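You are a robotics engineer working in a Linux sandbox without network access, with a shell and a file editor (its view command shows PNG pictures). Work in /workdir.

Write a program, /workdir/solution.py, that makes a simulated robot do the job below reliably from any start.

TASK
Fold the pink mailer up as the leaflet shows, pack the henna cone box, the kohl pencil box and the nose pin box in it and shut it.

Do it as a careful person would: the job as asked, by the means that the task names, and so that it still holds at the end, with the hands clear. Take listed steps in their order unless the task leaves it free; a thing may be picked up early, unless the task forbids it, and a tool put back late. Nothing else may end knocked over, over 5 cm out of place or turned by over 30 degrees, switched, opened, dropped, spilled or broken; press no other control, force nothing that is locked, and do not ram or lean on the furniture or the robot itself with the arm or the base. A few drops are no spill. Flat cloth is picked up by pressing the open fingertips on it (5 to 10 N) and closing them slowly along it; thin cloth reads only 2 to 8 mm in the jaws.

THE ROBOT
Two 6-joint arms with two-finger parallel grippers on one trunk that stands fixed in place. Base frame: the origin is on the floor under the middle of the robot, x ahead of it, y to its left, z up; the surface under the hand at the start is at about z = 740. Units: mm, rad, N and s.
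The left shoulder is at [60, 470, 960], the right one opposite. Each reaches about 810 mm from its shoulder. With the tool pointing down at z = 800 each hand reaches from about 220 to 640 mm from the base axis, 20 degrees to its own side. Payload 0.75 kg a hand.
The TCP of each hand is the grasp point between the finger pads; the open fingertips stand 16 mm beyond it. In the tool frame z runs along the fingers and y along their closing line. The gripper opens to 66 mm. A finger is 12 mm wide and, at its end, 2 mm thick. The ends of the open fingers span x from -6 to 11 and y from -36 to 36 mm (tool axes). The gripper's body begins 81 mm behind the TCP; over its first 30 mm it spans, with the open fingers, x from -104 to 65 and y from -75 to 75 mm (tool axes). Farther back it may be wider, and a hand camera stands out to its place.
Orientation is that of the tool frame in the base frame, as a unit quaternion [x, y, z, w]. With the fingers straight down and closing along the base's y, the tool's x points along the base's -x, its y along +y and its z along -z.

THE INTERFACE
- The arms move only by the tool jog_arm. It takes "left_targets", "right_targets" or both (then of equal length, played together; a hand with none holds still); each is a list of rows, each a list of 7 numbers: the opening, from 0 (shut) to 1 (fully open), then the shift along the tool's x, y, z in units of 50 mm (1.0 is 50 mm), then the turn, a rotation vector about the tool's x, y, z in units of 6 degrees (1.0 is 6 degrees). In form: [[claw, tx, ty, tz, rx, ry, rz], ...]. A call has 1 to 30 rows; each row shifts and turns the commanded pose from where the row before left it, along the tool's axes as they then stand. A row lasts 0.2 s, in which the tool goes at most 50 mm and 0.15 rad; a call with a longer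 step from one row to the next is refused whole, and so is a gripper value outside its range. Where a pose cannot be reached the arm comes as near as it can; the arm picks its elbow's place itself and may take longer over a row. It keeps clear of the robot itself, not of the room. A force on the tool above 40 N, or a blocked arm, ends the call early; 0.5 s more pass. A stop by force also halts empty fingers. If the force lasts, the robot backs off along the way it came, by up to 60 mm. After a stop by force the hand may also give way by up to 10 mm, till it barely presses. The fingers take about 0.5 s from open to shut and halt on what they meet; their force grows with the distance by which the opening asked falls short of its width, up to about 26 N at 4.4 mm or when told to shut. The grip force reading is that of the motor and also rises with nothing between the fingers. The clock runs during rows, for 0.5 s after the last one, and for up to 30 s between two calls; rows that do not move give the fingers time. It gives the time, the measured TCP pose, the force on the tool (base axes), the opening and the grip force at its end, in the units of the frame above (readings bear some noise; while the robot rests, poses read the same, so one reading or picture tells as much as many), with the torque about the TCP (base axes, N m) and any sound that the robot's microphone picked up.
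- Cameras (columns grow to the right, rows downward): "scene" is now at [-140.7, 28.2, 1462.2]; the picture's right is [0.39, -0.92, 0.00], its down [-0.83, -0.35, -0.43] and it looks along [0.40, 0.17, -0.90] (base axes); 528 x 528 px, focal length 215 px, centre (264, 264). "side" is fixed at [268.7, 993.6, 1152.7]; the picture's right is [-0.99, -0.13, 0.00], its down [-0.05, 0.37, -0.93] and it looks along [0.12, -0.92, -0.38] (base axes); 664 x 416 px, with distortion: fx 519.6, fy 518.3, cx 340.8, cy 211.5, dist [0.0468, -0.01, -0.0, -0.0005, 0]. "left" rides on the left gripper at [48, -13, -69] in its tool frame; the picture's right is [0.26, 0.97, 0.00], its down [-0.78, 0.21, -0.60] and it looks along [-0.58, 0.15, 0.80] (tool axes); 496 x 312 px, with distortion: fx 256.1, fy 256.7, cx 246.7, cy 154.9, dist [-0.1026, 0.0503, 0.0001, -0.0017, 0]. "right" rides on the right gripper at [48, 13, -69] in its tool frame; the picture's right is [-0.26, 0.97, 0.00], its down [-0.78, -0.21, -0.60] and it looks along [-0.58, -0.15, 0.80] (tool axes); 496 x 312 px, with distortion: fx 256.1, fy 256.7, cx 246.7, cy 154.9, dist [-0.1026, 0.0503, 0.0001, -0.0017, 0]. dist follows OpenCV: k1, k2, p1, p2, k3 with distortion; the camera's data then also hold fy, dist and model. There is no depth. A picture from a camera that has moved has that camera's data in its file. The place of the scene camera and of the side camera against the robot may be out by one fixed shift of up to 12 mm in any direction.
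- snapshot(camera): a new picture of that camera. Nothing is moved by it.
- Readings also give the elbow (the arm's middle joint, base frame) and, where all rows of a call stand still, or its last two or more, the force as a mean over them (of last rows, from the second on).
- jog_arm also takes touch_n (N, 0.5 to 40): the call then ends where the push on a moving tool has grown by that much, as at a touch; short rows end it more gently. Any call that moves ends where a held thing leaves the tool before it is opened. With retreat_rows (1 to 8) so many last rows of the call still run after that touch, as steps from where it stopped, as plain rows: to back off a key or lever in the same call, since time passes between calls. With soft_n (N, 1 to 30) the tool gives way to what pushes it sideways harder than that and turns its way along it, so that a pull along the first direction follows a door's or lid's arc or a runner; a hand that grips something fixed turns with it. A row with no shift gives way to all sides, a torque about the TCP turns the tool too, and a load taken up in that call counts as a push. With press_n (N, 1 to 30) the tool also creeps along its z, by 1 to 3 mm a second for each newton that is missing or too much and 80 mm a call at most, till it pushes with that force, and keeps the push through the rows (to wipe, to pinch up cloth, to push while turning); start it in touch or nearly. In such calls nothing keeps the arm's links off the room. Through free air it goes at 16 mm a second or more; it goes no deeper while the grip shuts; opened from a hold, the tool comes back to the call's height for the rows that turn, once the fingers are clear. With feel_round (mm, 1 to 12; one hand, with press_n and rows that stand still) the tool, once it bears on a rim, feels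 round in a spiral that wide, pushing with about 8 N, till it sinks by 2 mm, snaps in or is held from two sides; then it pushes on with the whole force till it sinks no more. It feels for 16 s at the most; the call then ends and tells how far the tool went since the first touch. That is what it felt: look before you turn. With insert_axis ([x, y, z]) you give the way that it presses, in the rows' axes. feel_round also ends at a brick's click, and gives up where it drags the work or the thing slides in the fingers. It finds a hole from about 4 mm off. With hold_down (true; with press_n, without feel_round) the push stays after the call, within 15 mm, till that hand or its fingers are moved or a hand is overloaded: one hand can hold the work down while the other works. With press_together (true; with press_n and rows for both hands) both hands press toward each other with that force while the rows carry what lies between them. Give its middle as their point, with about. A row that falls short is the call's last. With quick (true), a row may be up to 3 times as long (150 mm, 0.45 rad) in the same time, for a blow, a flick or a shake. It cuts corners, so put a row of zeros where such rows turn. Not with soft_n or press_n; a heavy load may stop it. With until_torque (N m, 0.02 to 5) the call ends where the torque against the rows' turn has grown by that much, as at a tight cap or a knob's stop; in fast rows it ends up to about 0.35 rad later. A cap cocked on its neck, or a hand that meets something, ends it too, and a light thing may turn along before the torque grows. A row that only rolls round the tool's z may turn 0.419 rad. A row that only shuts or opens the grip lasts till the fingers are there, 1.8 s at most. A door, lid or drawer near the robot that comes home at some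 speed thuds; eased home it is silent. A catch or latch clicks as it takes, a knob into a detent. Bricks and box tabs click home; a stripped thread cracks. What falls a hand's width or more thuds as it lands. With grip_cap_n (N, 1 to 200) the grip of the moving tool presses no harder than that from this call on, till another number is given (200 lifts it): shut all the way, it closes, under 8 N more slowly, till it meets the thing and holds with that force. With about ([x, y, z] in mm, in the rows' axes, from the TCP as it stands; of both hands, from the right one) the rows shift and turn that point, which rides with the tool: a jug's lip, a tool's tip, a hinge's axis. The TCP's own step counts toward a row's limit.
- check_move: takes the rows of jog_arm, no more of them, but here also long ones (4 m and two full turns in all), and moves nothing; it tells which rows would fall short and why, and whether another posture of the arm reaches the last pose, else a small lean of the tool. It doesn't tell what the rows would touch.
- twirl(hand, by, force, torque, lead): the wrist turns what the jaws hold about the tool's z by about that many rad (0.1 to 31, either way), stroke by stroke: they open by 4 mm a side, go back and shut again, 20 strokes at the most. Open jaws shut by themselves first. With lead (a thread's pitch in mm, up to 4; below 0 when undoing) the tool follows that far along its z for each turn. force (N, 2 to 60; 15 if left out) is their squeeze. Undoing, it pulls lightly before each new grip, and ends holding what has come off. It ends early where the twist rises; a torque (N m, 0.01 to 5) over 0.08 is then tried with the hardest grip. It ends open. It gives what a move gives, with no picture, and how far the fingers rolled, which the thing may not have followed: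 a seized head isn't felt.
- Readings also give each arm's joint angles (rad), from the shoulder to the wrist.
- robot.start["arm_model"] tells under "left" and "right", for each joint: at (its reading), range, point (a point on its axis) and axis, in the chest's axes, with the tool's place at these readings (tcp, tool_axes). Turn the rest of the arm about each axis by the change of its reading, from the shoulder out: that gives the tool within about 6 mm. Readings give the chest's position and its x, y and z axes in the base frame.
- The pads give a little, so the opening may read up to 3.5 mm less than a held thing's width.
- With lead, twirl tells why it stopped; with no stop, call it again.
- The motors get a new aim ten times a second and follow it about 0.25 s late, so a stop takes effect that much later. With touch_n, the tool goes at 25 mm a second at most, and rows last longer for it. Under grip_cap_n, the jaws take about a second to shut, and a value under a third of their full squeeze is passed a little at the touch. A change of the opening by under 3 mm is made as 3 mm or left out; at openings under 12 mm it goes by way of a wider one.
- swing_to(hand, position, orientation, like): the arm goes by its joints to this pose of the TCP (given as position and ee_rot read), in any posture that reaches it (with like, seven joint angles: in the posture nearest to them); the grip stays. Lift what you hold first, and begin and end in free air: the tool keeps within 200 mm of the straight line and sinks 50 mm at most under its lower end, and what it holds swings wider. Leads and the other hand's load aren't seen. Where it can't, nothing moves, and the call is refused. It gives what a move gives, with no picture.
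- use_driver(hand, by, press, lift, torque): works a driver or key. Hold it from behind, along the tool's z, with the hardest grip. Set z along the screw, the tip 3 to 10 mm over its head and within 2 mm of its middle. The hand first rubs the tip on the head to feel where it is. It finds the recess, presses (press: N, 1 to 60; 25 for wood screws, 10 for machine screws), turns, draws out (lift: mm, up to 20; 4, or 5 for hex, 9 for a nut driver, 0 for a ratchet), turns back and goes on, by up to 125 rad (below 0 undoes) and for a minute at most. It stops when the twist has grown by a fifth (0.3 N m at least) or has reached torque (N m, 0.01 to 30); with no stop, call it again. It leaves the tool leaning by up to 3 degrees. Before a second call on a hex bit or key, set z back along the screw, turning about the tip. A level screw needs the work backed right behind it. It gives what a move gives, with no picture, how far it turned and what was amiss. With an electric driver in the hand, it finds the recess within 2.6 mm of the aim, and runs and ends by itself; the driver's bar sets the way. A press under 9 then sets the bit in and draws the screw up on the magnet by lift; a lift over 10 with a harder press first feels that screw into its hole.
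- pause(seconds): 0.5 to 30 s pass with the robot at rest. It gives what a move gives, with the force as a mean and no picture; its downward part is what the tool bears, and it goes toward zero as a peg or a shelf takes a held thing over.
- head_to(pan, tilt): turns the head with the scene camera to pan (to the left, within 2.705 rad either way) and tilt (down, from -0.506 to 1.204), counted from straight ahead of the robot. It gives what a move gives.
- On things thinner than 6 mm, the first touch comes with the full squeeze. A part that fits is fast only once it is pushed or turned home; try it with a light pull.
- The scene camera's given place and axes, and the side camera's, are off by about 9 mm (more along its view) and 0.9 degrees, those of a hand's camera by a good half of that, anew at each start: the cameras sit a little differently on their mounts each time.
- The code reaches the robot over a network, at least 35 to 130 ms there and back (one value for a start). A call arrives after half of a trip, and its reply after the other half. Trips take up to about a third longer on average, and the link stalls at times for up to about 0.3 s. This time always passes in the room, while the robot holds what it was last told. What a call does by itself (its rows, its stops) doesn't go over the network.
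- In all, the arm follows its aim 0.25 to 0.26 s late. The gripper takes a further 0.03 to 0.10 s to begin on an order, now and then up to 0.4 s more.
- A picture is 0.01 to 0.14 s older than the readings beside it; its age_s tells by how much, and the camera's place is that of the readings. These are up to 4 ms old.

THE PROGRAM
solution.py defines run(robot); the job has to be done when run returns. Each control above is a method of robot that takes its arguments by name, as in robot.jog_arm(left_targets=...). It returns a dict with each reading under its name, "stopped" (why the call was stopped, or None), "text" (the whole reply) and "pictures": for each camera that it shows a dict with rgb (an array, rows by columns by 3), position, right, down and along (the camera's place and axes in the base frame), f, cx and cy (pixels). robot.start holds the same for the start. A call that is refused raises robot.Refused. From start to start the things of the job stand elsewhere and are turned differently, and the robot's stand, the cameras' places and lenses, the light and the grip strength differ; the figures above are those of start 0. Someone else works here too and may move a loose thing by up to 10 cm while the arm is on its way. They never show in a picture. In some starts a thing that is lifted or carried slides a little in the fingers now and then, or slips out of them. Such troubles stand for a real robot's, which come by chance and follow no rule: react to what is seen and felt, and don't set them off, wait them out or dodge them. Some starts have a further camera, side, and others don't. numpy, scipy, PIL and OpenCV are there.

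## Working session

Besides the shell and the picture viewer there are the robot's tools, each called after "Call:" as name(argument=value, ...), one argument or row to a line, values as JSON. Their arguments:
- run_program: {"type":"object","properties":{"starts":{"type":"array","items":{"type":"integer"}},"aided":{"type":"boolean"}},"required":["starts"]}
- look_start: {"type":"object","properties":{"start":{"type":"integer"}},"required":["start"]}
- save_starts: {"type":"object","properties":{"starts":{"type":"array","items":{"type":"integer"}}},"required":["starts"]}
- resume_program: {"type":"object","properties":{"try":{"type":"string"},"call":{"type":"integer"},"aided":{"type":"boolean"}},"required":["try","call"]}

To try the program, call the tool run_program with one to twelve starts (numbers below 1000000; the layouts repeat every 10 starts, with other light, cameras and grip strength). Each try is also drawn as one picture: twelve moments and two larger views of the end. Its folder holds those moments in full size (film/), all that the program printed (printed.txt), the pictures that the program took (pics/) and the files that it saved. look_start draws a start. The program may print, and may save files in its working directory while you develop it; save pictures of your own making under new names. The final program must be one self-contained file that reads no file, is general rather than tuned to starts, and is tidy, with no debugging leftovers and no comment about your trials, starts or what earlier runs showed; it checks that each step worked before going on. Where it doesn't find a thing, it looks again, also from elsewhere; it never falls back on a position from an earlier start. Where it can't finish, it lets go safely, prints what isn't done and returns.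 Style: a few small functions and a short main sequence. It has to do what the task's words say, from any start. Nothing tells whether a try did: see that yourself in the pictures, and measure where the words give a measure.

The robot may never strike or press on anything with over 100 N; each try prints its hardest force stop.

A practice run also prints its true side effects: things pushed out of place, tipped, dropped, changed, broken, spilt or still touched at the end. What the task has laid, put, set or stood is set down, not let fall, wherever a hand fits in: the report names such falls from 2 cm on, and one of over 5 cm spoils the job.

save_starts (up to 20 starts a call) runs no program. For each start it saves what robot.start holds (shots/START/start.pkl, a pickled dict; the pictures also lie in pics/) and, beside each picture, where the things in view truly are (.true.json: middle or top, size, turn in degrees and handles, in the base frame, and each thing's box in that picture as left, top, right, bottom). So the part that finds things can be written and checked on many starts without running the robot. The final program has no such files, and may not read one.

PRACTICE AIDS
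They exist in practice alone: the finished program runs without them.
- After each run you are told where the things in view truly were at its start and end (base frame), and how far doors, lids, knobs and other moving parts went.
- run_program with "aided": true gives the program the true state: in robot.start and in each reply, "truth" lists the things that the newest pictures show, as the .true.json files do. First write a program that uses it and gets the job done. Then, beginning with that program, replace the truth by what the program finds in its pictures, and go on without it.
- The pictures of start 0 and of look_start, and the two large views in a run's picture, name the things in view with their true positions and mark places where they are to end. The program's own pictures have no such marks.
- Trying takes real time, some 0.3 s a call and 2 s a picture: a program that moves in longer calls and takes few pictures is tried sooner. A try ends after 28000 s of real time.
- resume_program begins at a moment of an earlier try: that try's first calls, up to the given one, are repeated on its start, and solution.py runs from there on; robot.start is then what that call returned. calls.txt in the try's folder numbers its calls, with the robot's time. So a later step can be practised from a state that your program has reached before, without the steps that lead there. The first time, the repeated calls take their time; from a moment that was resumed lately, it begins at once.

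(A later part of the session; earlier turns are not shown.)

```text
truly, parts that move: pink mailer left front ear turns from 90 (shut) to 0 (open) degrees: -0 at the start, -10.6 to 143 on the way, 89.5 at the end; pink mailer left inner wall turns from 90 (shut) to 0 (open) degrees: 0 at the start, 0 to 133 on the way, 87.6 at the end; pink mailer left wall top turns from 90 (shut) to 0 (open) degrees: 0 at the start, 0 to 94.9 on the way, 91.8 at the end; pink mailer left outer wall turns from 90 (shut) to 0 (open) degrees: -0 at the start, -0 to 92.8 on the way, 89.6 at the end; pink mailer right wall top turns from 90 (shut) to 0 (open) degrees: -0 at the start, -1.8 to 94.9 on the way, 93.6 at the end; pink mailer right outer wall turns from 90 (shut) to 0 (open) degrees: -0 at the start, -0 to 90.5 on the way, 89.6 at the end; pink mailer right inner wall turns from 90 (shut) to 0 (open) degrees: -0 at the start, -0 to 139 on the way, 85.8 at the end; pink mailer right back ear turns from 90 (shut) to 0 (open) degrees: -0 at the start, -0 to 155.9 on the way, 89.5 at the end
The mailer is folded, packed and shut.

start 123: the program ran to its end; ended at 2265 s after 1270 calls; force stops 0; side effects: none; picture: runs/111_start123/film.png
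truly, at the start (base frame, mm): pink mailer middle [340.0, -124.0, 741.0], turned -73.0 degrees; henna cone box middle [592.0, 347.0, 749.0], turned 103.0 degrees; pink mailer inside top [344.0, -123.0, 743.0], turned -73.0 degrees; kohl pencil box middle [602.0, -350.0, 748.0], turned -88.0 degrees; nose pin box middle [503.0, -296.0, 749.0], turned 0.0 degrees; pink mailer right back ear middle [459.0, -212.0, 741.0], turned to 0.0 degrees (shut 90.0, open 0.0); pink mailer right inner wall middle [400.0, -314.0, 741.0], turned to 0.0 degrees (shut 90.0, open 0.0); pink mailer right wall top middle [389.0, -281.0, 741.0], turned to 0.0 degrees (shut 90.0, open 0.0); pink mailer right outer wall middle [379.0, -248.0, 741.0], turned to -0.0 degrees (shut 90.0, open 0.0); pink mailer right lid wing middle [540.0, -177.0, 741.0], turned to 0.0 degrees (shut 90.0, open 0.0); pink mailer right front ear middle [293.0, -264.0, 741.0], turned to -0.0 degrees (shut 90.0, open 0.0); pink mailer back wall middle [424.0, -98.0, 741.0], turned to -0.0 degrees (shut 90.0, open 0.0); scrap tray middle [423.0, -470.0, 751.0], turned -90.0 degrees; pink mailer lid middle [506.0, -72.0, 741.0], turned to -0.0 degrees (shut 90.0, open 0.0); pierced copper dome middle [543.0, -500.0, 769.0], turned 90.0 degrees; pink mailer left inner wall middle [280.0, 66.0, 741.0], turned to 0.0 degrees (shut 90.0, open 0.0)
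truly, at the end (base frame, mm): pink mailer middle [361.0, 19.0, 741.0], turned -90.0 degrees; henna cone box middle [359.0, 21.0, 752.0], turned -91.0 degrees; pink mailer inside top [365.0, 19.0, 743.0], turned -90.0 degrees; kohl pencil box middle [360.0, 12.0, 769.0], turned 90.0 degrees; nose pin box middle [359.0, 16.0, 786.0], turned -93.0 degrees; pink mailer left wall top middle [361.0, 114.0, 804.0], turned to 91.4 degrees (shut 90.0, open 0.0); pink mailer right wall top middle [362.0, -76.0, 804.0], turned to 92.8 degrees (shut 90.0, open 0.0); pink mailer left outer wall middle [361.0, 117.0, 773.0], turned to 89.6 degrees (shut 90.0, open 0.0); pink mailer left front ear middle [329.0, 114.0, 772.0], turned to 89.5 degrees (shut 90.0, open 0.0); pink mailer left lid wing middle [362.0, 106.0, 779.0], turned to 89.0 degrees (shut 90.0, open 0.0); pink mailer left inner wall middle [361.0, 110.0, 773.0], turned to 87.9 degrees (shut 90.0, open 0.0); pink mailer right outer wall middle [362.0, -80.0, 773.0], turned to 89.6 degrees (shut 90.0, open 0.0); pink mailer right front ear middle [330.0, -76.0, 772.0], turned to 89.5 degrees (shut 90.0, open 0.0); pink mailer right lid wing middle [362.0, -68.0, 779.0], turned to 91.1 degrees (shut 90.0, open 0.0); pink mailer left back ear middle [392.0, 114.0, 771.0], turned to 89.5 degrees (shut 90.0, open 0.0); pink mailer right inner wall middle [362.0, -73.0, 773.0], turned to 86.6 degrees (shut 90.0, open 0.0)
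truly, parts that move: pink mailer right back ear turns from 90 (shut) to 0 (open) degrees: 0 at the start, 0 to 154.9 on the way, 89.5 at the end; pink mailer right inner wall turns from 90 (shut) to 0 (open) degrees: 0 at the start, 0 to 140.3 on the way, 86.6 at the end; pink mailer right wall top turns from 90 (shut) to 0 (open) degrees: 0 at the start, -5.3 to 94.9 on the way, 92.8 at the end; pink mailer right outer wall turns from 90 (shut) to 0 (open) degrees: -0 at the start, -0 to 90.5 on the way, 89.6 at the end; pink mailer right lid wing turns from 90 (shut) to 0 (open) degrees: 0 at the start, 0 to 157.2 on the way, 91.1 at the end; pink mailer right front ear turns from 90 (shut) to 0 (open) degrees: -0 at the start, -18.2 to 144.2 on the way, 89.5 at the end; pink mailer back wall turns from 90 (shut) to 0 (open) degrees: -0 at the start, -0 to 91.2 on the way, 91.2 at the end; pink mailer lid turns from 90 (shut) to 0 (open) degrees: -0 at the start, -93.8 to 91.3 on the way, 91.2 at the end
The left hand lets go to try again: the box has slipped from the fingers
The mailer is folded, packed and shut.

start 124: the program ran to its end; ended at 2348 s after 1325 calls; force stops 0; side effects: none; picture: runs/111_start124/film.png
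truly, at the start (base frame, mm): pink mailer middle [342.0, 54.0, 741.0], turned -75.0 degrees; henna cone box middle [564.0, 334.0, 749.0], turned -67.0 degrees; pink mailer inside top [345.0, 55.0, 743.0], turned -75.0 degrees; kohl pencil box middle [605.0, -302.0, 748.0], turned -153.0 degrees; nose pin box middle [474.0, -277.0, 749.0], turned -56.0 degrees; pink mailer left outer wall middle [309.0, 180.0, 741.0], turned to -0.0 degrees (shut 90.0, open 0.0); pink mailer left wall top middle [300.0, 214.0, 741.0], turned to 0.0 degrees (shut 90.0, open 0.0); pink mailer left back ear middle [395.0, 192.0, 741.0], turned to 0.0 degrees (shut 90.0, open 0.0); pink mailer left front ear middle [227.0, 149.0, 741.0], turned to -0.0 degrees (shut 90.0, open 0.0); pink mailer back wall middle [427.0, 77.0, 741.0], turned to -0.0 degrees (shut 90.0, open 0.0); pink mailer left inner wall middle [291.0, 247.0, 741.0], turned to 0.0 degrees (shut 90.0, open 0.0); pink mailer front wall middle [257.0, 32.0, 741.0], turned to 0.0 degrees (shut 90.0, open 0.0); pink mailer left lid wing middle [483.0, 205.0, 741.0], turned to 0.0 degrees (shut 90.0, open 0.0); pink mailer lid middle [510.0, 98.0, 741.0], turned to -0.0 degrees (shut 90.0, open 0.0); pink mailer right inner wall middle [392.0, -138.0, 741.0], turned to 0.0 degrees (shut 90.0, open 0.0); pink mailer right front ear middle [288.0, -84.0, 741.0], turned to -0.0 degrees (shut 90.0, open 0.0)
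truly, at the end (base frame, mm): pink mailer middle [372.0, 21.0, 741.0], turned -90.0 degrees; henna cone box middle [372.0, 18.0, 752.0], turned -91.0 degrees; pink mailer inside top [376.0, 21.0, 743.0], turned -90.0 degrees; kohl pencil box middle [374.0, 21.0, 769.0], turned -90.0 degrees; nose pin box middle [371.0, 22.0, 786.0], turned -89.0 degrees; pink mailer left wall top middle [372.0, 117.0, 804.0], turned to 90.8 degrees (shut 90.0, open 0.0); pink mailer right wall top middle [373.0, -74.0, 804.0], turned to 92.7 degrees (shut 90.0, open 0.0); pink mailer left outer wall middle [372.0, 120.0, 773.0], turned to 89.6 degrees (shut 90.0, open 0.0); pink mailer left front ear middle [340.0, 116.0, 772.0], turned to 89.5 degrees (shut 90.0, open 0.0); pink mailer left lid wing middle [373.0, 108.0, 779.0], turned to 91.3 degrees (shut 90.0, open 0.0); pink mailer left inner wall middle [372.0, 113.0, 773.0], turned to 88.5 degrees (shut 90.0, open 0.0); pink mailer left back ear middle [402.0, 117.0, 771.0], turned to 89.5 degrees (shut 90.0, open 0.0); pink mailer right front ear middle [341.0, -74.0, 772.0], turned to 89.5 degrees (shut 90.0, open 0.0); pink mailer right outer wall middle [373.0, -77.0, 773.0], turned to 89.6 degrees (shut 90.0, open 0.0); pink mailer right lid wing middle [374.0, -66.0, 779.0], turned to 89.0 degrees (shut 90.0, open 0.0); pink mailer right inner wall middle [373.0, -70.0, 773.0], turned to 86.7 degrees (shut 90.0, open 0.0)
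truly, parts that move: pink mailer left outer wall turns from 90 (shut) to 0 (open) degrees: -0 at the start, -0 to 93.8 on the way, 89.6 at the end; pink mailer left wall top turns from 90 (shut) to 0 (open) degrees: 0 at the start, -3.9 to 94.4 on the way, 90.8 at the end; pink mailer left back ear turns from 90 (shut) to 0 (open) degrees: 0 at the start, 0 to 157 on the way, 89.5 at the end; pink mailer left front ear turns from 90 (shut) to 0 (open) degrees: -0 at the start, -13.1 to 145.6 on the way, 89.5 at the end; pink mailer back wall turns from 90 (shut) to 0 (open) degrees: -0 at the start, -0.1 to 91.2 on the way, 91.2 at the end; pink mailer left inner wall turns from 90 (shut) to 0 (open) degrees: 0 at the start, 0 to 134.4 on the way, 88.5 at the end; pink mailer front wall turns from 90 (shut) to 0 (open) degrees: 0 at the start, 0 to 141.2 on the way, 89.2 at the end; pink mailer left lid wing turns from 90 (shut) to 0 (open) degrees: 0 at the start, 0 to 157.6 on the way, 91.3 at the end
The mailer is folded, packed and shut.

start 125: the program ran to its end; ended at 2076 s after 1217 calls; force stops 0; side effects: none; picture: runs/111_start125/film.png
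truly, at the start (base frame, mm): pink mailer middle [317.0, 130.0, 741.0], turned -60.0 degrees; henna cone box middle [349.0, 485.0, 749.0], turned 52.0 degrees; pink mailer inside top [321.0, 132.0, 743.0], turned -60.0 degrees; kohl pencil box middle [323.0, -151.0, 748.0], turned 146.0 degrees; nose pin box middle [515.0, -154.0, 749.0], turned -10.0 degrees; pink mailer right outer wall middle [382.0, 17.0, 741.0], turned to -0.0 degrees (shut 90.0, open 0.0); pink mailer right wall top middle [399.0, -13.0, 741.0], turned to 0.0 degrees (shut 90.0, open 0.0); pink mailer right front ear middle [302.0, -18.0, 741.0], turned to -0.0 degrees (shut 90.0, open 0.0); pink mailer right inner wall middle [416.0, -43.0, 741.0], turned to 0.0 degrees (shut 90.0, open 0.0); pink mailer right back ear middle [452.0, 69.0, 741.0], turned to 0.0 degrees (shut 90.0, open 0.0); pink mailer front wall middle [241.0, 86.0, 741.0], turned to 0.0 degrees (shut 90.0, open 0.0); pink mailer back wall middle [394.0, 174.0, 741.0], turned to -0.0 degrees (shut 90.0, open 0.0); pink mailer left back ear middle [333.0, 277.0, 741.0], turned to 0.0 degrees (shut 90.0, open 0.0); pink mailer left outer wall middle [252.0, 242.0, 741.0], turned to -0.0 degrees (shut 90.0, open 0.0); pink mailer right lid wing middle [524.0, 121.0, 741.0], turned to 0.0 degrees (shut 90.0, open 0.0); pink mailer left lid wing middle [414.0, 312.0, 741.0], turned to 0.0 degrees (shut 90.0, open 0.0)
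truly, at the end (base frame, mm): pink mailer middle [360.0, 14.0, 741.0], turned -90.0 degrees; henna cone box middle [359.0, 13.0, 752.0], turned 89.0 degrees; pink mailer inside top [364.0, 14.0, 743.0], turned -90.0 degrees; kohl pencil box middle [356.0, 13.0, 769.0], turned -90.0 degrees; nose pin box middle [355.0, 15.0, 786.0], turned -90.0 degrees; pink mailer left wall top middle [360.0, 109.0, 804.0], turned to 90.9 degrees (shut 90.0, open 0.0); scrap tray middle [373.0, -320.0, 751.0], turned -90.0 degrees; pink mailer right wall top middle [360.0, -82.0, 804.0], turned to 92.9 degrees (shut 90.0, open 0.0); pink mailer left outer wall middle [360.0, 112.0, 773.0], turned to 89.6 degrees (shut 90.0, open 0.0); pink mailer left front ear middle [328.0, 109.0, 772.0], turned to 89.5 degrees (shut 90.0, open 0.0); pink mailer right outer wall middle [360.0, -85.0, 773.0], turned to 89.6 degrees (shut 90.0, open 0.0); pink mailer left lid wing middle [361.0, 101.0, 779.0], turned to 89.6 degrees (shut 90.0, open 0.0); pink mailer right front ear middle [328.0, -82.0, 772.0], turned to 89.5 degrees (shut 90.0, open 0.0); pink mailer left inner wall middle [360.0, 105.0, 773.0], turned to 88.5 degrees (shut 90.0, open 0.0); pink mailer right lid wing middle [361.0, -73.0, 779.0], turned to 90.8 degrees (shut 90.0, open 0.0); pink mailer right inner wall middle [360.0, -78.0, 773.0], turned to 86.4 degrees (shut 90.0, open 0.0)
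truly, parts that move: pink mailer right outer wall turns from 90 (shut) to 0 (open) degrees: -0 at the start, -0 to 90.5 on the way, 89.6 at the end; pink mailer right wall top turns from 90 (shut) to 0 (open) degrees: 0 at the start, -0.9 to 95 on the way, 92.9 at the end; pink mailer right front ear turns from 90 (shut) to 0 (open) degrees: -0 at the start, -15.9 to 144.1 on the way, 89.5 at the end; pink mailer right inner wall turns from 90 (shut) to 0 (open) degrees: 0 at the start, 0 to 139.3 on the way, 86.4 at the end; pink mailer right back ear turns from 90 (shut) to 0 (open) degrees: 0 at the start, 0 to 153.5 on the way, 89.5 at the end; pink mailer front wall turns from 90 (shut) to 0 (open) degrees: 0 at the start, 0 to 142.2 on the way, 89.2 at the end; pink mailer back wall turns from 90 (shut) to 0 (open) degrees: -0 at the start, -0 to 91.2 on the way, 91.1 at the end; pink mailer left back ear turns from 90 (shut) to 0 (open) degrees: 0 at the start, 0 to 157.9 on the way, 89.5 at the end
The mailer is folded, packed and shut.

start 126: the program ran to its end; ended at 2105 s after 1234 calls; force stops 0; side effects: none; picture: runs/111_start126/film.png
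truly, at the start (base frame, mm): pink mailer middle [330.0, 42.0, 741.0], turned -94.0 degrees; henna cone box middle [614.0, 385.0, 749.0], turned -178.0 degrees; pink mailer inside top [334.0, 42.0, 743.0], turned -94.0 degrees; kohl pencil box middle [559.0, -178.0, 748.0], turned -93.0 degrees; nose pin box middle [668.0, -114.0, 749.0], turned 90.0 degrees; pink mailer left back ear middle [424.0, 157.0, 741.0], turned to 0.0 degrees (shut 90.0, open 0.0); pink mailer left inner wall middle [343.0, 241.0, 741.0], turned to 0.0 degrees (shut 90.0, open 0.0); pink mailer left wall top middle [341.0, 207.0, 741.0], turned to 0.0 degrees (shut 90.0, open 0.0); pink mailer left outer wall middle [339.0, 172.0, 741.0], turned to -0.0 degrees (shut 90.0, open 0.0); pink mailer left lid wing middle [512.0, 141.0, 741.0], turned to 0.0 degrees (shut 90.0, open 0.0); pink mailer right outer wall middle [322.0, -87.0, 741.0], turned to -0.0 degrees (shut 90.0, open 0.0); pink mailer right front ear middle [236.0, -72.0, 741.0], turned to -0.0 degrees (shut 90.0, open 0.0); pink mailer right wall top middle [320.0, -122.0, 741.0], turned to 0.0 degrees (shut 90.0, open 0.0); pink mailer right inner wall middle [317.0, -156.0, 741.0], turned to 0.0 degrees (shut 90.0, open 0.0); pink mailer left front ear middle [252.0, 168.0, 741.0], turned to -0.0 degrees (shut 90.0, open 0.0); pink mailer right back ear middle [409.0, -83.0, 741.0], turned to 0.0 degrees (shut 90.0, open 0.0)
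truly, at the end (base frame, mm): pink mailer middle [363.0, 19.0, 741.0], turned -90.0 degrees; henna cone box middle [363.0, 22.0, 752.0], turned 90.0 degrees; pink mailer inside top [367.0, 19.0, 743.0], turned -90.0 degrees; kohl pencil box middle [361.0, 16.0, 769.0], turned -90.0 degrees; nose pin box middle [361.0, 14.0, 786.0], turned 90.0 degrees; pink mailer left wall top middle [364.0, 114.0, 804.0], turned to 91.3 degrees (shut 90.0, open 0.0); pink mailer right wall top middle [363.0, -76.0, 804.0], turned to 92.9 degrees (shut 90.0, open 0.0); scrap tray middle [423.0, -320.0, 751.0], turned -90.0 degrees; pink mailer left outer wall middle [364.0, 117.0, 773.0], turned to 89.6 degrees (shut 90.0, open 0.0); pink mailer left front ear middle [332.0, 114.0, 772.0], turned to 89.5 degrees (shut 90.0, open 0.0); pink mailer right outer wall middle [363.0, -80.0, 773.0], turned to 89.6 degrees (shut 90.0, open 0.0); pink mailer left lid wing middle [364.0, 106.0, 779.0], turned to 89.0 degrees (shut 90.0, open 0.0); pink mailer right front ear middle [331.0, -76.0, 772.0], turned to 89.5 degrees (shut 90.0, open 0.0); pink mailer left inner wall middle [364.0, 110.0, 773.0], turned to 88.0 degrees (shut 90.0, open 0.0); pink mailer right lid wing middle [364.0, -68.0, 779.0], turned to 91.7 degrees (shut 90.0, open 0.0); pink mailer right inner wall middle [363.0, -73.0, 773.0], turned to 86.4 degrees (shut 90.0, open 0.0)
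truly, parts that move: pink mailer left back ear turns from 90 (shut) to 0 (open) degrees: 0 at the start, 0 to 157.1 on the way, 89.5 at the end; pink mailer left inner wall turns from 90 (shut) to 0 (open) degrees: 0 at the start, 0 to 133.7 on the way, 88 at the end; pink mailer left wall top turns from 90 (shut) to 0 (open) degrees: 0 at the start, 0 to 94.2 on the way, 91.3 at the end; pink mailer left outer wall turns from 90 (shut) to 0 (open) degrees: -0 at the start, -0 to 93.2 on the way, 89.6 at the end; pink mailer left lid wing turns from 90 (shut) to 0 (open) degrees: 0 at the start, -3.2 to 156.5 on the way, 89 at the end; pink mailer right outer wall turns from 90 (shut) to 0 (open) degrees: -0 at the start, -0 to 90.5 on the way, 89.6 at the end; pink mailer right front ear turns from 90 (shut) to 0 (open) degrees: -0 at the start, -15.5 to 146.5 on the way, 89.5 at the end; pink mailer right wall top turns from 90 (shut) to 0 (open) degrees: 0 at the start, -1.1 to 95 on the way, 92.9 at the end
The left hand lets go to try again: what was held left the fingers
The left hand lets go to try again: what was held left the fingers
The mailer is folded, packed and shut.

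start 127: the program ran to its end; ended at 2144 s after 1283 calls; force stops 1, the hardest at 40 N; side effects: none; picture: runs/111_start127/film.png
truly, at the start (base frame, mm): pink mailer middle [291.0, 118.0, 741.0], turned -97.0 degrees; henna cone box middle [363.0, 471.0, 749.0], turned -127.0 degrees; pink mailer inside top [295.0, 117.0, 743.0], turned -97.0 degrees; kohl pencil box middle [346.0, -159.0, 748.0], turned -115.0 degrees; nose pin box middle [580.0, -183.0, 749.0], turned -66.0 degrees; pink mailer right back ear middle [363.0, -12.0, 741.0], turned to 0.0 degrees (shut 90.0, open 0.0); pink mailer right wall top middle [271.0, -46.0, 741.0], turned to 0.0 degrees (shut 90.0, open 0.0); pink mailer right inner wall middle [267.0, -80.0, 741.0], turned to 0.0 degrees (shut 90.0, open 0.0); pink mailer right outer wall middle [275.0, -11.0, 741.0], turned to -0.0 degrees (shut 90.0, open 0.0); pink mailer right lid wing middle [451.0, -13.0, 741.0], turned to 0.0 degrees (shut 90.0, open 0.0); pink mailer left back ear middle [392.0, 226.0, 741.0], turned to 0.0 degrees (shut 90.0, open 0.0); pink mailer right front ear middle [191.0, 9.0, 741.0], turned to -0.0 degrees (shut 90.0, open 0.0); pink mailer left lid wing middle [478.0, 206.0, 741.0], turned to 0.0 degrees (shut 90.0, open 0.0); pink mailer back wall middle [379.0, 107.0, 741.0], turned to -0.0 degrees (shut 90.0, open 0.0); pink mailer left inner wall middle [315.0, 315.0, 741.0], turned to 0.0 degrees (shut 90.0, open 0.0); pink mailer left wall top middle [311.0, 281.0, 741.0], turned to 0.0 degrees (shut 90.0, open 0.0)
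truly, at the end (base frame, mm): pink mailer middle [355.0, 15.0, 742.0], turned -90.0 degrees; henna cone box middle [353.0, 19.0, 752.0], turned 89.0 degrees; pink mailer inside top [359.0, 15.0, 743.0], turned -90.0 degrees; kohl pencil box middle [352.0, 17.0, 769.0], turned -90.0 degrees; nose pin box middle [356.0, 13.0, 786.0], turned -88.0 degrees; pink mailer left wall top middle [355.0, 110.0, 804.0], turned to 90.8 degrees (shut 90.0, open 0.0); pink mailer right wall top middle [355.0, -80.0, 804.0], turned to 94.9 degrees (shut 90.0, open 0.0); scrap tray middle [373.0, -320.0, 751.0], turned -90.0 degrees; pink mailer left outer wall middle [355.0, 114.0, 773.0], turned to 89.6 degrees (shut 90.0, open 0.0); pink mailer right outer wall middle [355.0, -83.0, 773.0], turned to 89.6 degrees (shut 90.0, open 0.0); pink mailer left front ear middle [323.0, 110.0, 772.0], turned to 89.5 degrees (shut 90.0, open 0.0); pink mailer right front ear middle [323.0, -80.0, 772.0], turned to 89.5 degrees (shut 90.0, open 0.0); pink mailer right lid wing middle [356.0, -72.0, 779.0], turned to 90.1 degrees (shut 90.0, open 0.0); pink mailer left lid wing middle [356.0, 102.0, 779.0], turned to 90.9 degrees (shut 90.0, open 0.0); pink mailer left inner wall middle [355.0, 106.0, 773.0], turned to 88.6 degrees (shut 90.0, open 0.0); pink mailer right inner wall middle [355.0, -77.0, 773.0], turned to 85.5 degrees (shut 90.0, open 0.0)
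truly, parts that move: pink mailer right back ear turns from 90 (shut) to 0 (open) degrees: 0 at the start, 0 to 157.8 on the way, 89.5 at the end; pink mailer right wall top turns from 90 (shut) to 0 (open) degrees: 0 at the start, -4.4 to 95 on the way, 94.9 at the end; pink mailer right inner wall turns from 90 (shut) to 0 (open) degrees: 0 at the start, 0 to 138 on the way, 85.5 at the end; pink mailer right outer wall turns from 90 (shut) to 0 (open) degrees: -0 at the start, -0 to 90.5 on the way, 89.6 at the end; pink mailer right lid wing turns from 90 (shut) to 0 (open) degrees: 0 at the start, 0 to 156.1 on the way, 90.1 at the end; pink mailer left back ear turns from 90 (shut) to 0 (open) degrees: 0 at the start, 0 to 156.5 on the way, 89.5 at the end; pink mailer right front ear turns from 90 (shut) to 0 (open) degrees: -0 at the start, -14 to 147.4 on the way, 89.5 at the end; pink mailer left lid wing turns from 90 (shut) to 0 (open) degrees: 0 at the start, 0 to 157.6 on the way, 90.9 at the end
The left hand lets go to try again: a move was cut short: stopped in row 5 (right hand): the force on the tool passed its limit at 40 N (the readings are from after the stop); the commanded pose is now the measured one
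The mailer is folded, packed and shut.

start 128: the program ran to its end; ended at 2100 s after 1230 calls; force stops 0; side effects: none; picture: runs/111_start128/film.png
truly, at the start (base frame, mm): pink mailer middle [354.0, 17.0, 741.0], turned -116.0 degrees; henna cone box middle [606.0, 277.0, 749.0], turned -106.0 degrees; pink mailer inside top [358.0, 15.0, 743.0], turned -116.0 degrees; kohl pencil box middle [584.0, -280.0, 748.0], turned -86.0 degrees; nose pin box middle [356.0, -233.0, 749.0], turned -170.0 degrees; pink mailer left outer wall middle [412.0, 134.0, 741.0], turned to -0.0 degrees (shut 90.0, open 0.0); pink mailer left wall top middle [427.0, 165.0, 741.0], turned to 0.0 degrees (shut 90.0, open 0.0); pink mailer left front ear middle [329.0, 163.0, 741.0], turned to -0.0 degrees (shut 90.0, open 0.0); pink mailer left inner wall middle [442.0, 196.0, 741.0], turned to 0.0 degrees (shut 90.0, open 0.0); pink mailer left back ear middle [485.0, 86.0, 741.0], turned to 0.0 degrees (shut 90.0, open 0.0); pink mailer front wall middle [275.0, 56.0, 741.0], turned to 0.0 degrees (shut 90.0, open 0.0); pink mailer right back ear middle [379.0, -129.0, 741.0], turned to 0.0 degrees (shut 90.0, open 0.0); pink mailer back wall middle [433.0, -22.0, 741.0], turned to -0.0 degrees (shut 90.0, open 0.0); pink mailer right lid wing middle [462.0, -159.0, 741.0], turned to 0.0 degrees (shut 90.0, open 0.0); pink mailer right wall top middle [281.0, -131.0, 741.0], turned to 0.0 degrees (shut 90.0, open 0.0); pink mailer right outer wall middle [297.0, -100.0, 741.0], turned to -0.0 degrees (shut 90.0, open 0.0)
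truly, at the end (base frame, mm): pink mailer middle [373.0, 19.0, 741.0], turned -90.0 degrees; henna cone box middle [371.0, 16.0, 752.0], turned -91.0 degrees; pink mailer inside top [377.0, 19.0, 743.0], turned -90.0 degrees; kohl pencil box middle [371.0, 18.0, 769.0], turned -91.0 degrees; nose pin box middle [372.0, 18.0, 786.0], turned 90.0 degrees; pink mailer left wall top middle [374.0, 114.0, 804.0], turned to 90.9 degrees (shut 90.0, open 0.0); pink mailer right wall top middle [373.0, -76.0, 804.0], turned to 92.5 degrees (shut 90.0, open 0.0); pink mailer left front ear middle [342.0, 114.0, 772.0], turned to 89.5 degrees (shut 90.0, open 0.0); pink mailer left outer wall middle [374.0, 117.0, 773.0], turned to 89.6 degrees (shut 90.0, open 0.0); pink mailer left lid wing middle [375.0, 106.0, 779.0], turned to 90.0 degrees (shut 90.0, open 0.0); pink mailer left inner wall middle [374.0, 110.0, 773.0], turned to 88.5 degrees (shut 90.0, open 0.0); pink mailer right front ear middle [341.0, -76.0, 772.0], turned to 89.5 degrees (shut 90.0, open 0.0); pink mailer right outer wall middle [373.0, -80.0, 773.0], turned to 89.6 degrees (shut 90.0, open 0.0); pink mailer right lid wing middle [374.0, -68.0, 779.0], turned to 90.9 degrees (shut 90.0, open 0.0); pink mailer right inner wall middle [373.0, -73.0, 773.0], turned to 86.9 degrees (shut 90.0, open 0.0); pink mailer left back ear middle [405.0, 114.0, 771.0], turned to 89.5 degrees (shut 90.0, open 0.0)
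truly, parts that move: pink mailer left outer wall turns from 90 (shut) to 0 (open) degrees: -0 at the start, -0.2 to 92.7 on the way, 89.6 at the end; pink mailer left wall top turns from 90 (shut) to 0 (open) degrees: 0 at the start, -1.2 to 94.1 on the way, 90.9 at the end; pink mailer left front ear turns from 90 (shut) to 0 (open) degrees: -0 at the start, -12.7 to 144.4 on the way, 89.5 at the end; pink mailer left inner wall turns from 90 (shut) to 0 (open) degrees: 0 at the start, 0 to 135.1 on the way, 88.5 at the end; pink mailer left back ear turns from 90 (shut) to 0 (open) degrees: 0 at the start, 0 to 155.5 on the way, 89.5 at the end; pink mailer front wall turns from 90 (shut) to 0 (open) degrees: 0 at the start, 0 to 141 on the way, 89.3 at the end; pink mailer right back ear turns from 90 (shut) to 0 (open) degrees: 0 at the start, 0 to 160.2 on the way, 89.5 at the end; pink mailer back wall turns from 90 (shut) to 0 (open) degrees: -0 at the start, -0 to 91.2 on the way, 90.9 at the end
The mailer is folded, packed and shut.

start 129: the program ran to its end; ended at 2112 s after 1241 calls; force stops 0; side effects: none; picture: runs/111_start129/film.png
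truly, at the start (base frame, mm): pink mailer middle [297.0, 85.0, 741.0], turned -77.0 degrees; henna cone box middle [440.0, 471.0, 749.0], turned -11.0 degrees; pink mailer inside top [301.0, 86.0, 743.0], turned -77.0 degrees; kohl pencil box middle [581.0, -70.0, 748.0], turned 104.0 degrees; nose pin box middle [451.0, -140.0, 749.0], turned -161.0 degrees; pink mailer left back ear middle [356.0, 221.0, 741.0], turned to 0.0 degrees (shut 90.0, open 0.0); pink mailer right outer wall middle [326.0, -42.0, 741.0], turned to -0.0 degrees (shut 90.0, open 0.0); pink mailer right front ear middle [239.0, -51.0, 741.0], turned to -0.0 degrees (shut 90.0, open 0.0); pink mailer right wall top middle [334.0, -76.0, 741.0], turned to 0.0 degrees (shut 90.0, open 0.0); pink mailer left wall top middle [261.0, 246.0, 741.0], turned to 0.0 degrees (shut 90.0, open 0.0); pink mailer left outer wall middle [269.0, 212.0, 741.0], turned to -0.0 degrees (shut 90.0, open 0.0); pink mailer left inner wall middle [254.0, 279.0, 741.0], turned to 0.0 degrees (shut 90.0, open 0.0); pink mailer right inner wall middle [341.0, -109.0, 741.0], turned to 0.0 degrees (shut 90.0, open 0.0); pink mailer left lid wing middle [444.0, 231.0, 741.0], turned to 0.0 degrees (shut 90.0, open 0.0); pink mailer right back ear middle [408.0, -13.0, 741.0], turned to 0.0 degrees (shut 90.0, open 0.0); pink mailer front wall middle [212.0, 65.0, 741.0], turned to 0.0 degrees (shut 90.0, open 0.0)
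truly, at the end (base frame, mm): pink mailer middle [363.0, 22.0, 741.0], turned -89.0 degrees; henna cone box middle [361.0, 25.0, 752.0], turned 90.0 degrees; pink mailer inside top [367.0, 22.0, 743.0], turned -89.0 degrees; kohl pencil box middle [365.0, 23.0, 769.0], turned -90.0 degrees; nose pin box middle [364.0, 20.0, 786.0], turned -91.0 degrees; scrap tray middle [373.0, -320.0, 751.0], turned -90.0 degrees; pink mailer left wall top middle [362.0, 117.0, 804.0], turned to 91.1 degrees (shut 90.0, open 0.0); pink mailer right wall top middle [364.0, -74.0, 804.0], turned to 90.8 degrees (shut 90.0, open 0.0); pink mailer left outer wall middle [362.0, 120.0, 773.0], turned to 89.6 degrees (shut 90.0, open 0.0); pink mailer left front ear middle [330.0, 116.0, 772.0], turned to 89.5 degrees (shut 90.0, open 0.0); pink mailer left lid wing middle [363.0, 109.0, 779.0], turned to 89.0 degrees (shut 90.0, open 0.0); pink mailer right outer wall middle [364.0, -77.0, 773.0], turned to 89.6 degrees (shut 90.0, open 0.0); pink mailer left inner wall middle [362.0, 113.0, 773.0], turned to 88.2 degrees (shut 90.0, open 0.0); pink mailer right front ear middle [333.0, -74.0, 772.0], turned to 89.5 degrees (shut 90.0, open 0.0); pink mailer right lid wing middle [365.0, -65.0, 779.0], turned to 90.3 degrees (shut 90.0, open 0.0); pink mailer right inner wall middle [364.0, -70.0, 773.0], turned to 88.5 degrees (shut 90.0, open 0.0)
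truly, parts that move: pink mailer left back ear turns from 90 (shut) to 0 (open) degrees: 0 at the start, 0 to 155.1 on the way, 89.5 at the end; pink mailer right outer wall turns from 90 (shut) to 0 (open) degrees: -0 at the start, -0 to 90.5 on the way, 89.6 at the end; pink mailer right front ear turns from 90 (shut) to 0 (open) degrees: -0 at the start, -13.2 to 140.7 on the way, 89.5 at the end; pink mailer right wall top turns from 90 (shut) to 0 (open) degrees: 0 at the start, -3.5 to 93.6 on the way, 90.8 at the end; pink mailer left wall top turns from 90 (shut) to 0 (open) degrees: 0 at the start, 0 to 94.3 on the way, 91.1 at the end; pink mailer left outer wall turns from 90 (shut) to 0 (open) degrees: -0 at the start, -0.1 to 93.1 on the way, 89.6 at the end; pink mailer left inner wall turns from 90 (shut) to 0 (open) degrees: 0 at the start, 0 to 134 on the way, 88.2 at the end; pink mailer right inner wall turns from 90 (shut) to 0 (open) degrees: 0 at the start, 0 to 137.8 on the way, 88.5 at the end
The mailer is folded, packed and shut.

start 130: the program ran to its end; ended at 2366 s after 1392 calls; force stops 0; side effects: none; picture: runs/111_start130/film.png
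truly, at the start (base frame, mm): pink mailer middle [354.0, 168.0, 741.0], turned -71.0 degrees; henna cone box middle [319.0, 473.0, 749.0], turned 151.0 degrees; pink mailer inside top [357.0, 169.0, 743.0], turned -71.0 degrees; kohl pencil box middle [429.0, -138.0, 748.0], turned -61.0 degrees; nose pin box middle [543.0, -104.0, 749.0], turned -55.0 degrees; pink mailer left back ear middle [397.0, 309.0, 741.0], turned to 0.0 degrees (shut 90.0, open 0.0); pink mailer right inner wall middle [417.0, -21.0, 741.0], turned to 0.0 degrees (shut 90.0, open 0.0); pink mailer right wall top middle [406.0, 12.0, 741.0], turned to 0.0 degrees (shut 90.0, open 0.0); pink mailer right front ear middle [310.0, 27.0, 741.0], turned to -0.0 degrees (shut 90.0, open 0.0); pink mailer left outer wall middle [312.0, 291.0, 741.0], turned to -0.0 degrees (shut 90.0, open 0.0); pink mailer right outer wall middle [395.0, 45.0, 741.0], turned to -0.0 degrees (shut 90.0, open 0.0); pink mailer back wall middle [437.0, 196.0, 741.0], turned to -0.0 degrees (shut 90.0, open 0.0); pink mailer left wall top middle [301.0, 324.0, 741.0], turned to 0.0 degrees (shut 90.0, open 0.0); pink mailer left lid wing middle [484.0, 328.0, 741.0], turned to 0.0 degrees (shut 90.0, open 0.0); pink mailer left inner wall middle [290.0, 357.0, 741.0], turned to 0.0 degrees (shut 90.0, open 0.0); pink mailer lid middle [519.0, 224.0, 741.0], turned to -0.0 degrees (shut 90.0, open 0.0)
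truly, at the end (base frame, mm): pink mailer middle [365.0, 20.0, 741.0], turned -90.0 degrees; henna cone box middle [362.0, 24.0, 752.0], turned 89.0 degrees; pink mailer inside top [369.0, 20.0, 743.0], turned -90.0 degrees; kohl pencil box middle [365.0, 17.0, 769.0], turned -90.0 degrees; nose pin box middle [364.0, 22.0, 786.0], turned 90.0 degrees; pink mailer left wall top middle [365.0, 116.0, 804.0], turned to 91.1 degrees (shut 90.0, open 0.0); scrap tray middle [373.0, -320.0, 751.0], turned -90.0 degrees; pink mailer right wall top middle [365.0, -75.0, 804.0], turned to 92.9 degrees (shut 90.0, open 0.0); pink mailer left outer wall middle [365.0, 119.0, 773.0], turned to 89.6 degrees (shut 90.0, open 0.0); pink mailer left front ear middle [333.0, 115.0, 772.0], turned to 89.5 degrees (shut 90.0, open 0.0); pink mailer left lid wing middle [366.0, 107.0, 779.0], turned to 91.1 degrees (shut 90.0, open 0.0); pink mailer left inner wall middle [365.0, 112.0, 773.0], turned to 88.2 degrees (shut 90.0, open 0.0); pink mailer right outer wall middle [365.0, -78.0, 773.0], turned to 89.6 degrees (shut 90.0, open 0.0); pink mailer right front ear middle [333.0, -75.0, 772.0], turned to 89.5 degrees (shut 90.0, open 0.0); pink mailer right lid wing middle [366.0, -66.0, 779.0], turned to 91.5 degrees (shut 90.0, open 0.0); pink mailer left back ear middle [395.0, 116.0, 771.0], turned to 89.5 degrees (shut 90.0, open 0.0)
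truly, parts that move: pink mailer left back ear turns from 90 (shut) to 0 (open) degrees: 0 at the start, 0 to 158.7 on the way, 89.5 at the end; pink mailer right inner wall turns from 90 (shut) to 0 (open) degrees: 0 at the start, 0 to 139.9 on the way, 86.4 at the end; pink mailer right wall top turns from 90 (shut) to 0 (open) degrees: 0 at the start, -4.4 to 95 on the way, 92.9 at the end; pink mailer right front ear turns from 90 (shut) to 0 (open) degrees: -0 at the start, -23.4 to 143.7 on the way, 89.5 at the end; pink mailer left outer wall turns from 90 (shut) to 0 (open) degrees: -0 at the start, -0.2 to 92.4 on the way, 89.6 at the end; pink mailer right outer wall turns from 90 (shut) to 0 (open) degrees: -0 at the start, -0 to 90.5 on the way, 89.6 at the end; pink mailer back wall turns from 90 (shut) to 0 (open) degrees: -0 at the start, -0 to 91.2 on the way, 91 at the end; pink mailer left wall top turns from 90 (shut) to 0 (open) degrees: 0 at the start, -0.8 to 93.8 on the way, 91.1 at the end
The mailer is folded, packed and shut.

start 131: the program ran to its end; ended at 2179 s after 1297 calls; force stops 0; side effects: none; picture: runs/111_start131/film.png
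truly, at the start (base frame, mm): pink mailer middle [310.0, 72.0, 741.0], turned -54.0 degrees; henna cone box middle [597.0, 389.0, 749.0], turned 56.0 degrees; pink mailer inside top [313.0, 75.0, 743.0], turned -54.0 degrees; kohl pencil box middle [447.0, -253.0, 748.0], turned 32.0 degrees; nose pin box middle [592.0, -83.0, 749.0], turned -147.0 degrees; pink mailer left back ear middle [309.0, 220.0, 741.0], turned to 0.0 degrees (shut 90.0, open 0.0); pink mailer right front ear middle [310.0, -76.0, 741.0], turned to -0.0 degrees (shut 90.0, open 0.0); pink mailer left lid wing middle [385.0, 265.0, 741.0], turned to 0.0 degrees (shut 90.0, open 0.0); pink mailer back wall middle [381.0, 125.0, 741.0], turned to -0.0 degrees (shut 90.0, open 0.0); pink mailer lid middle [450.0, 176.0, 741.0], turned to -0.0 degrees (shut 90.0, open 0.0); pink mailer right wall top middle [407.0, -61.0, 741.0], turned to 0.0 degrees (shut 90.0, open 0.0); pink mailer right inner wall middle [427.0, -88.0, 741.0], turned to 0.0 degrees (shut 90.0, open 0.0); pink mailer right outer wall middle [386.0, -32.0, 741.0], turned to -0.0 degrees (shut 90.0, open 0.0); pink mailer left outer wall middle [233.0, 177.0, 741.0], turned to -0.0 degrees (shut 90.0, open 0.0); pink mailer left wall top middle [212.0, 205.0, 741.0], turned to 0.0 degrees (shut 90.0, open 0.0); pink mailer tuck flap middle [517.0, 224.0, 741.0], turned to -0.0 degrees (shut 90.0, open 0.0)
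truly, at the end (base frame, mm): pink mailer middle [366.0, 22.0, 741.0], turned -89.0 degrees; henna cone box middle [365.0, 23.0, 752.0], turned 90.0 degrees; pink mailer inside top [370.0, 22.0, 743.0], turned -89.0 degrees; kohl pencil box middle [367.0, 19.0, 769.0], turned 91.0 degrees; nose pin box middle [363.0, 21.0, 786.0], turned -89.0 degrees; pink mailer left wall top middle [365.0, 117.0, 804.0], turned to 91.2 degrees (shut 90.0, open 0.0); pink mailer right wall top middle [367.0, -74.0, 804.0], turned to 92.9 degrees (shut 90.0, open 0.0); pink mailer left outer wall middle [365.0, 120.0, 773.0], turned to 89.6 degrees (shut 90.0, open 0.0); pink mailer left lid wing middle [366.0, 108.0, 779.0], turned to 90.7 degrees (shut 90.0, open 0.0); pink mailer right outer wall middle [367.0, -77.0, 773.0], turned to 89.6 degrees (shut 90.0, open 0.0); pink mailer left inner wall middle [365.0, 113.0, 773.0], turned to 88.2 degrees (shut 90.0, open 0.0); pink mailer right front ear middle [336.0, -74.0, 772.0], turned to 89.5 degrees (shut 90.0, open 0.0); pink mailer right lid wing middle [368.0, -65.0, 779.0], turned to 91.6 degrees (shut 90.0, open 0.0); pink mailer right inner wall middle [367.0, -70.0, 773.0], turned to 86.5 degrees (shut 90.0, open 0.0); pink mailer left back ear middle [396.0, 117.0, 771.0], turned to 89.5 degrees (shut 90.0, open 0.0); pink mailer right back ear middle [398.0, -73.0, 771.0], turned to 89.5 degrees (shut 90.0, open 0.0)
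truly, parts that move: pink mailer left back ear turns from 90 (shut) to 0 (open) degrees: 0 at the start, 0 to 155.8 on the way, 89.5 at the end; pink mailer right front ear turns from 90 (shut) to 0 (open) degrees: -0 at the start, -14.8 to 142.9 on the way, 89.5 at the end; pink mailer left lid wing turns from 90 (shut) to 0 (open) degrees: 0 at the start, -0.1 to 157.6 on the way, 90.7 at the end; pink mailer back wall turns from 90 (shut) to 0 (open) degrees: -0 at the start, -0 to 91.2 on the way, 91.1 at the end; pink mailer lid turns from 90 (shut) to 0 (open) degrees: -0 at the start, -97.4 to 91.2 on the way, 91.2 at the end; pink mailer right wall top turns from 90 (shut) to 0 (open) degrees: 0 at the start, -1.9 to 94.9 on the way, 92.9 at the end; pink mailer right inner wall turns from 90 (shut) to 0 (open) degrees: 0 at the start, 0 to 139.3 on the way, 86.5 at the end; pink mailer right outer wall turns from 90 (shut) to 0 (open) degrees: -0 at the start, -0 to 90.5 on the way, 89.6 at the end
The mailer is folded, packed and shut.
```

```bash
cd /workdir && cmp solution.py sol_111.py && echo same && wc -l solution.py && grep -n -i -E "truth|dbg|open\(|pickle|imwrite|\.save\(" solution.py; ls -d runs/111_* ; ls runs/111_start127
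```

```text
same
1839 solution.py
runs/111_start115
runs/111_start121
runs/111_start122
runs/111_start123
runs/111_start124
runs/111_start125
runs/111_start126
runs/111_start127
runs/111_start128
runs/111_start129
runs/111_start130
runs/111_start131
calls.txt
film
film.png
pics
printed.txt
solution.py
```

View /workdir/runs/111_start127/film.png

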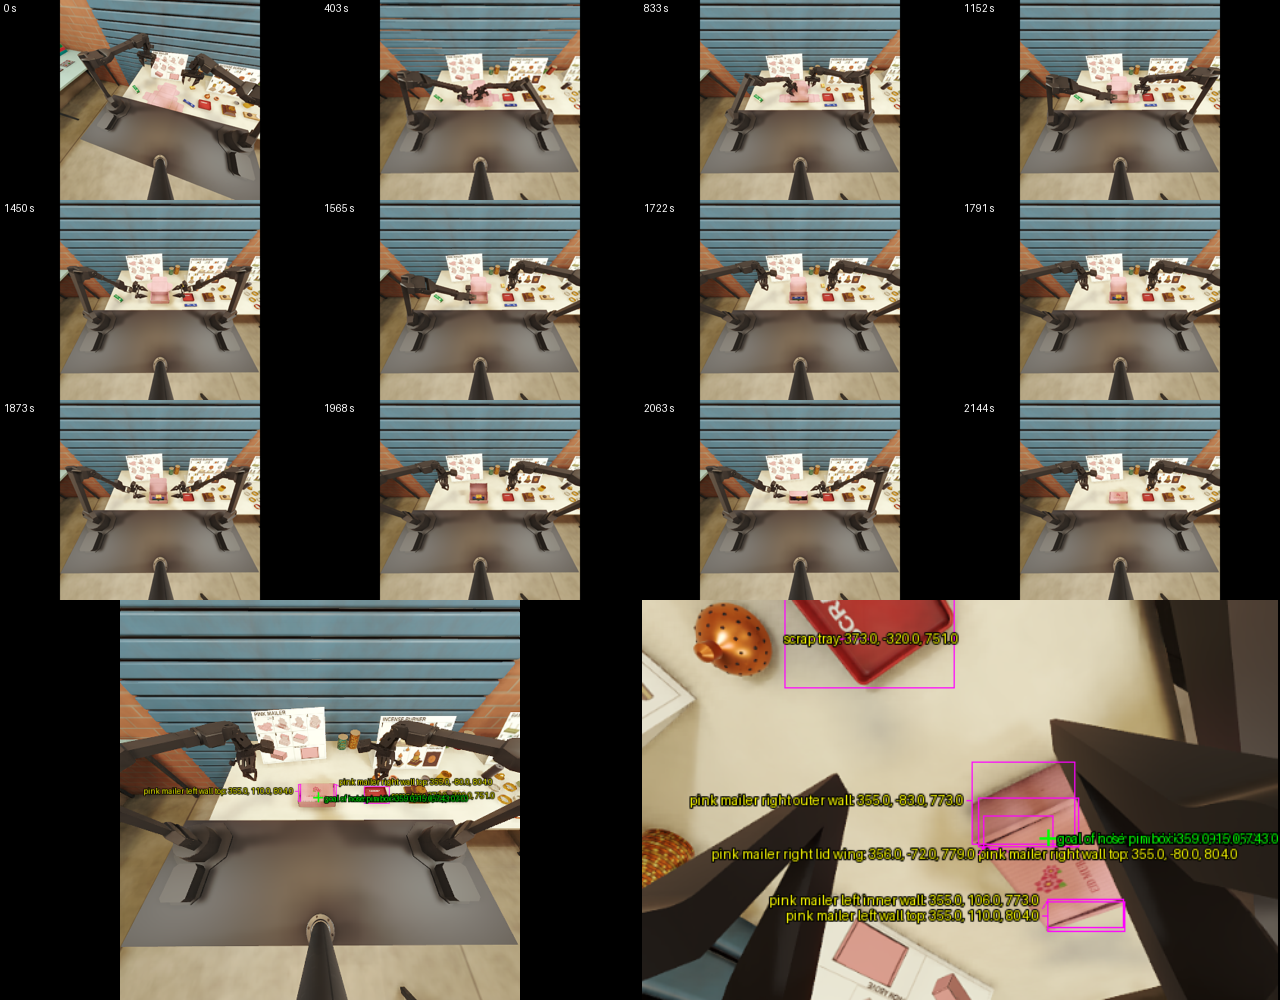

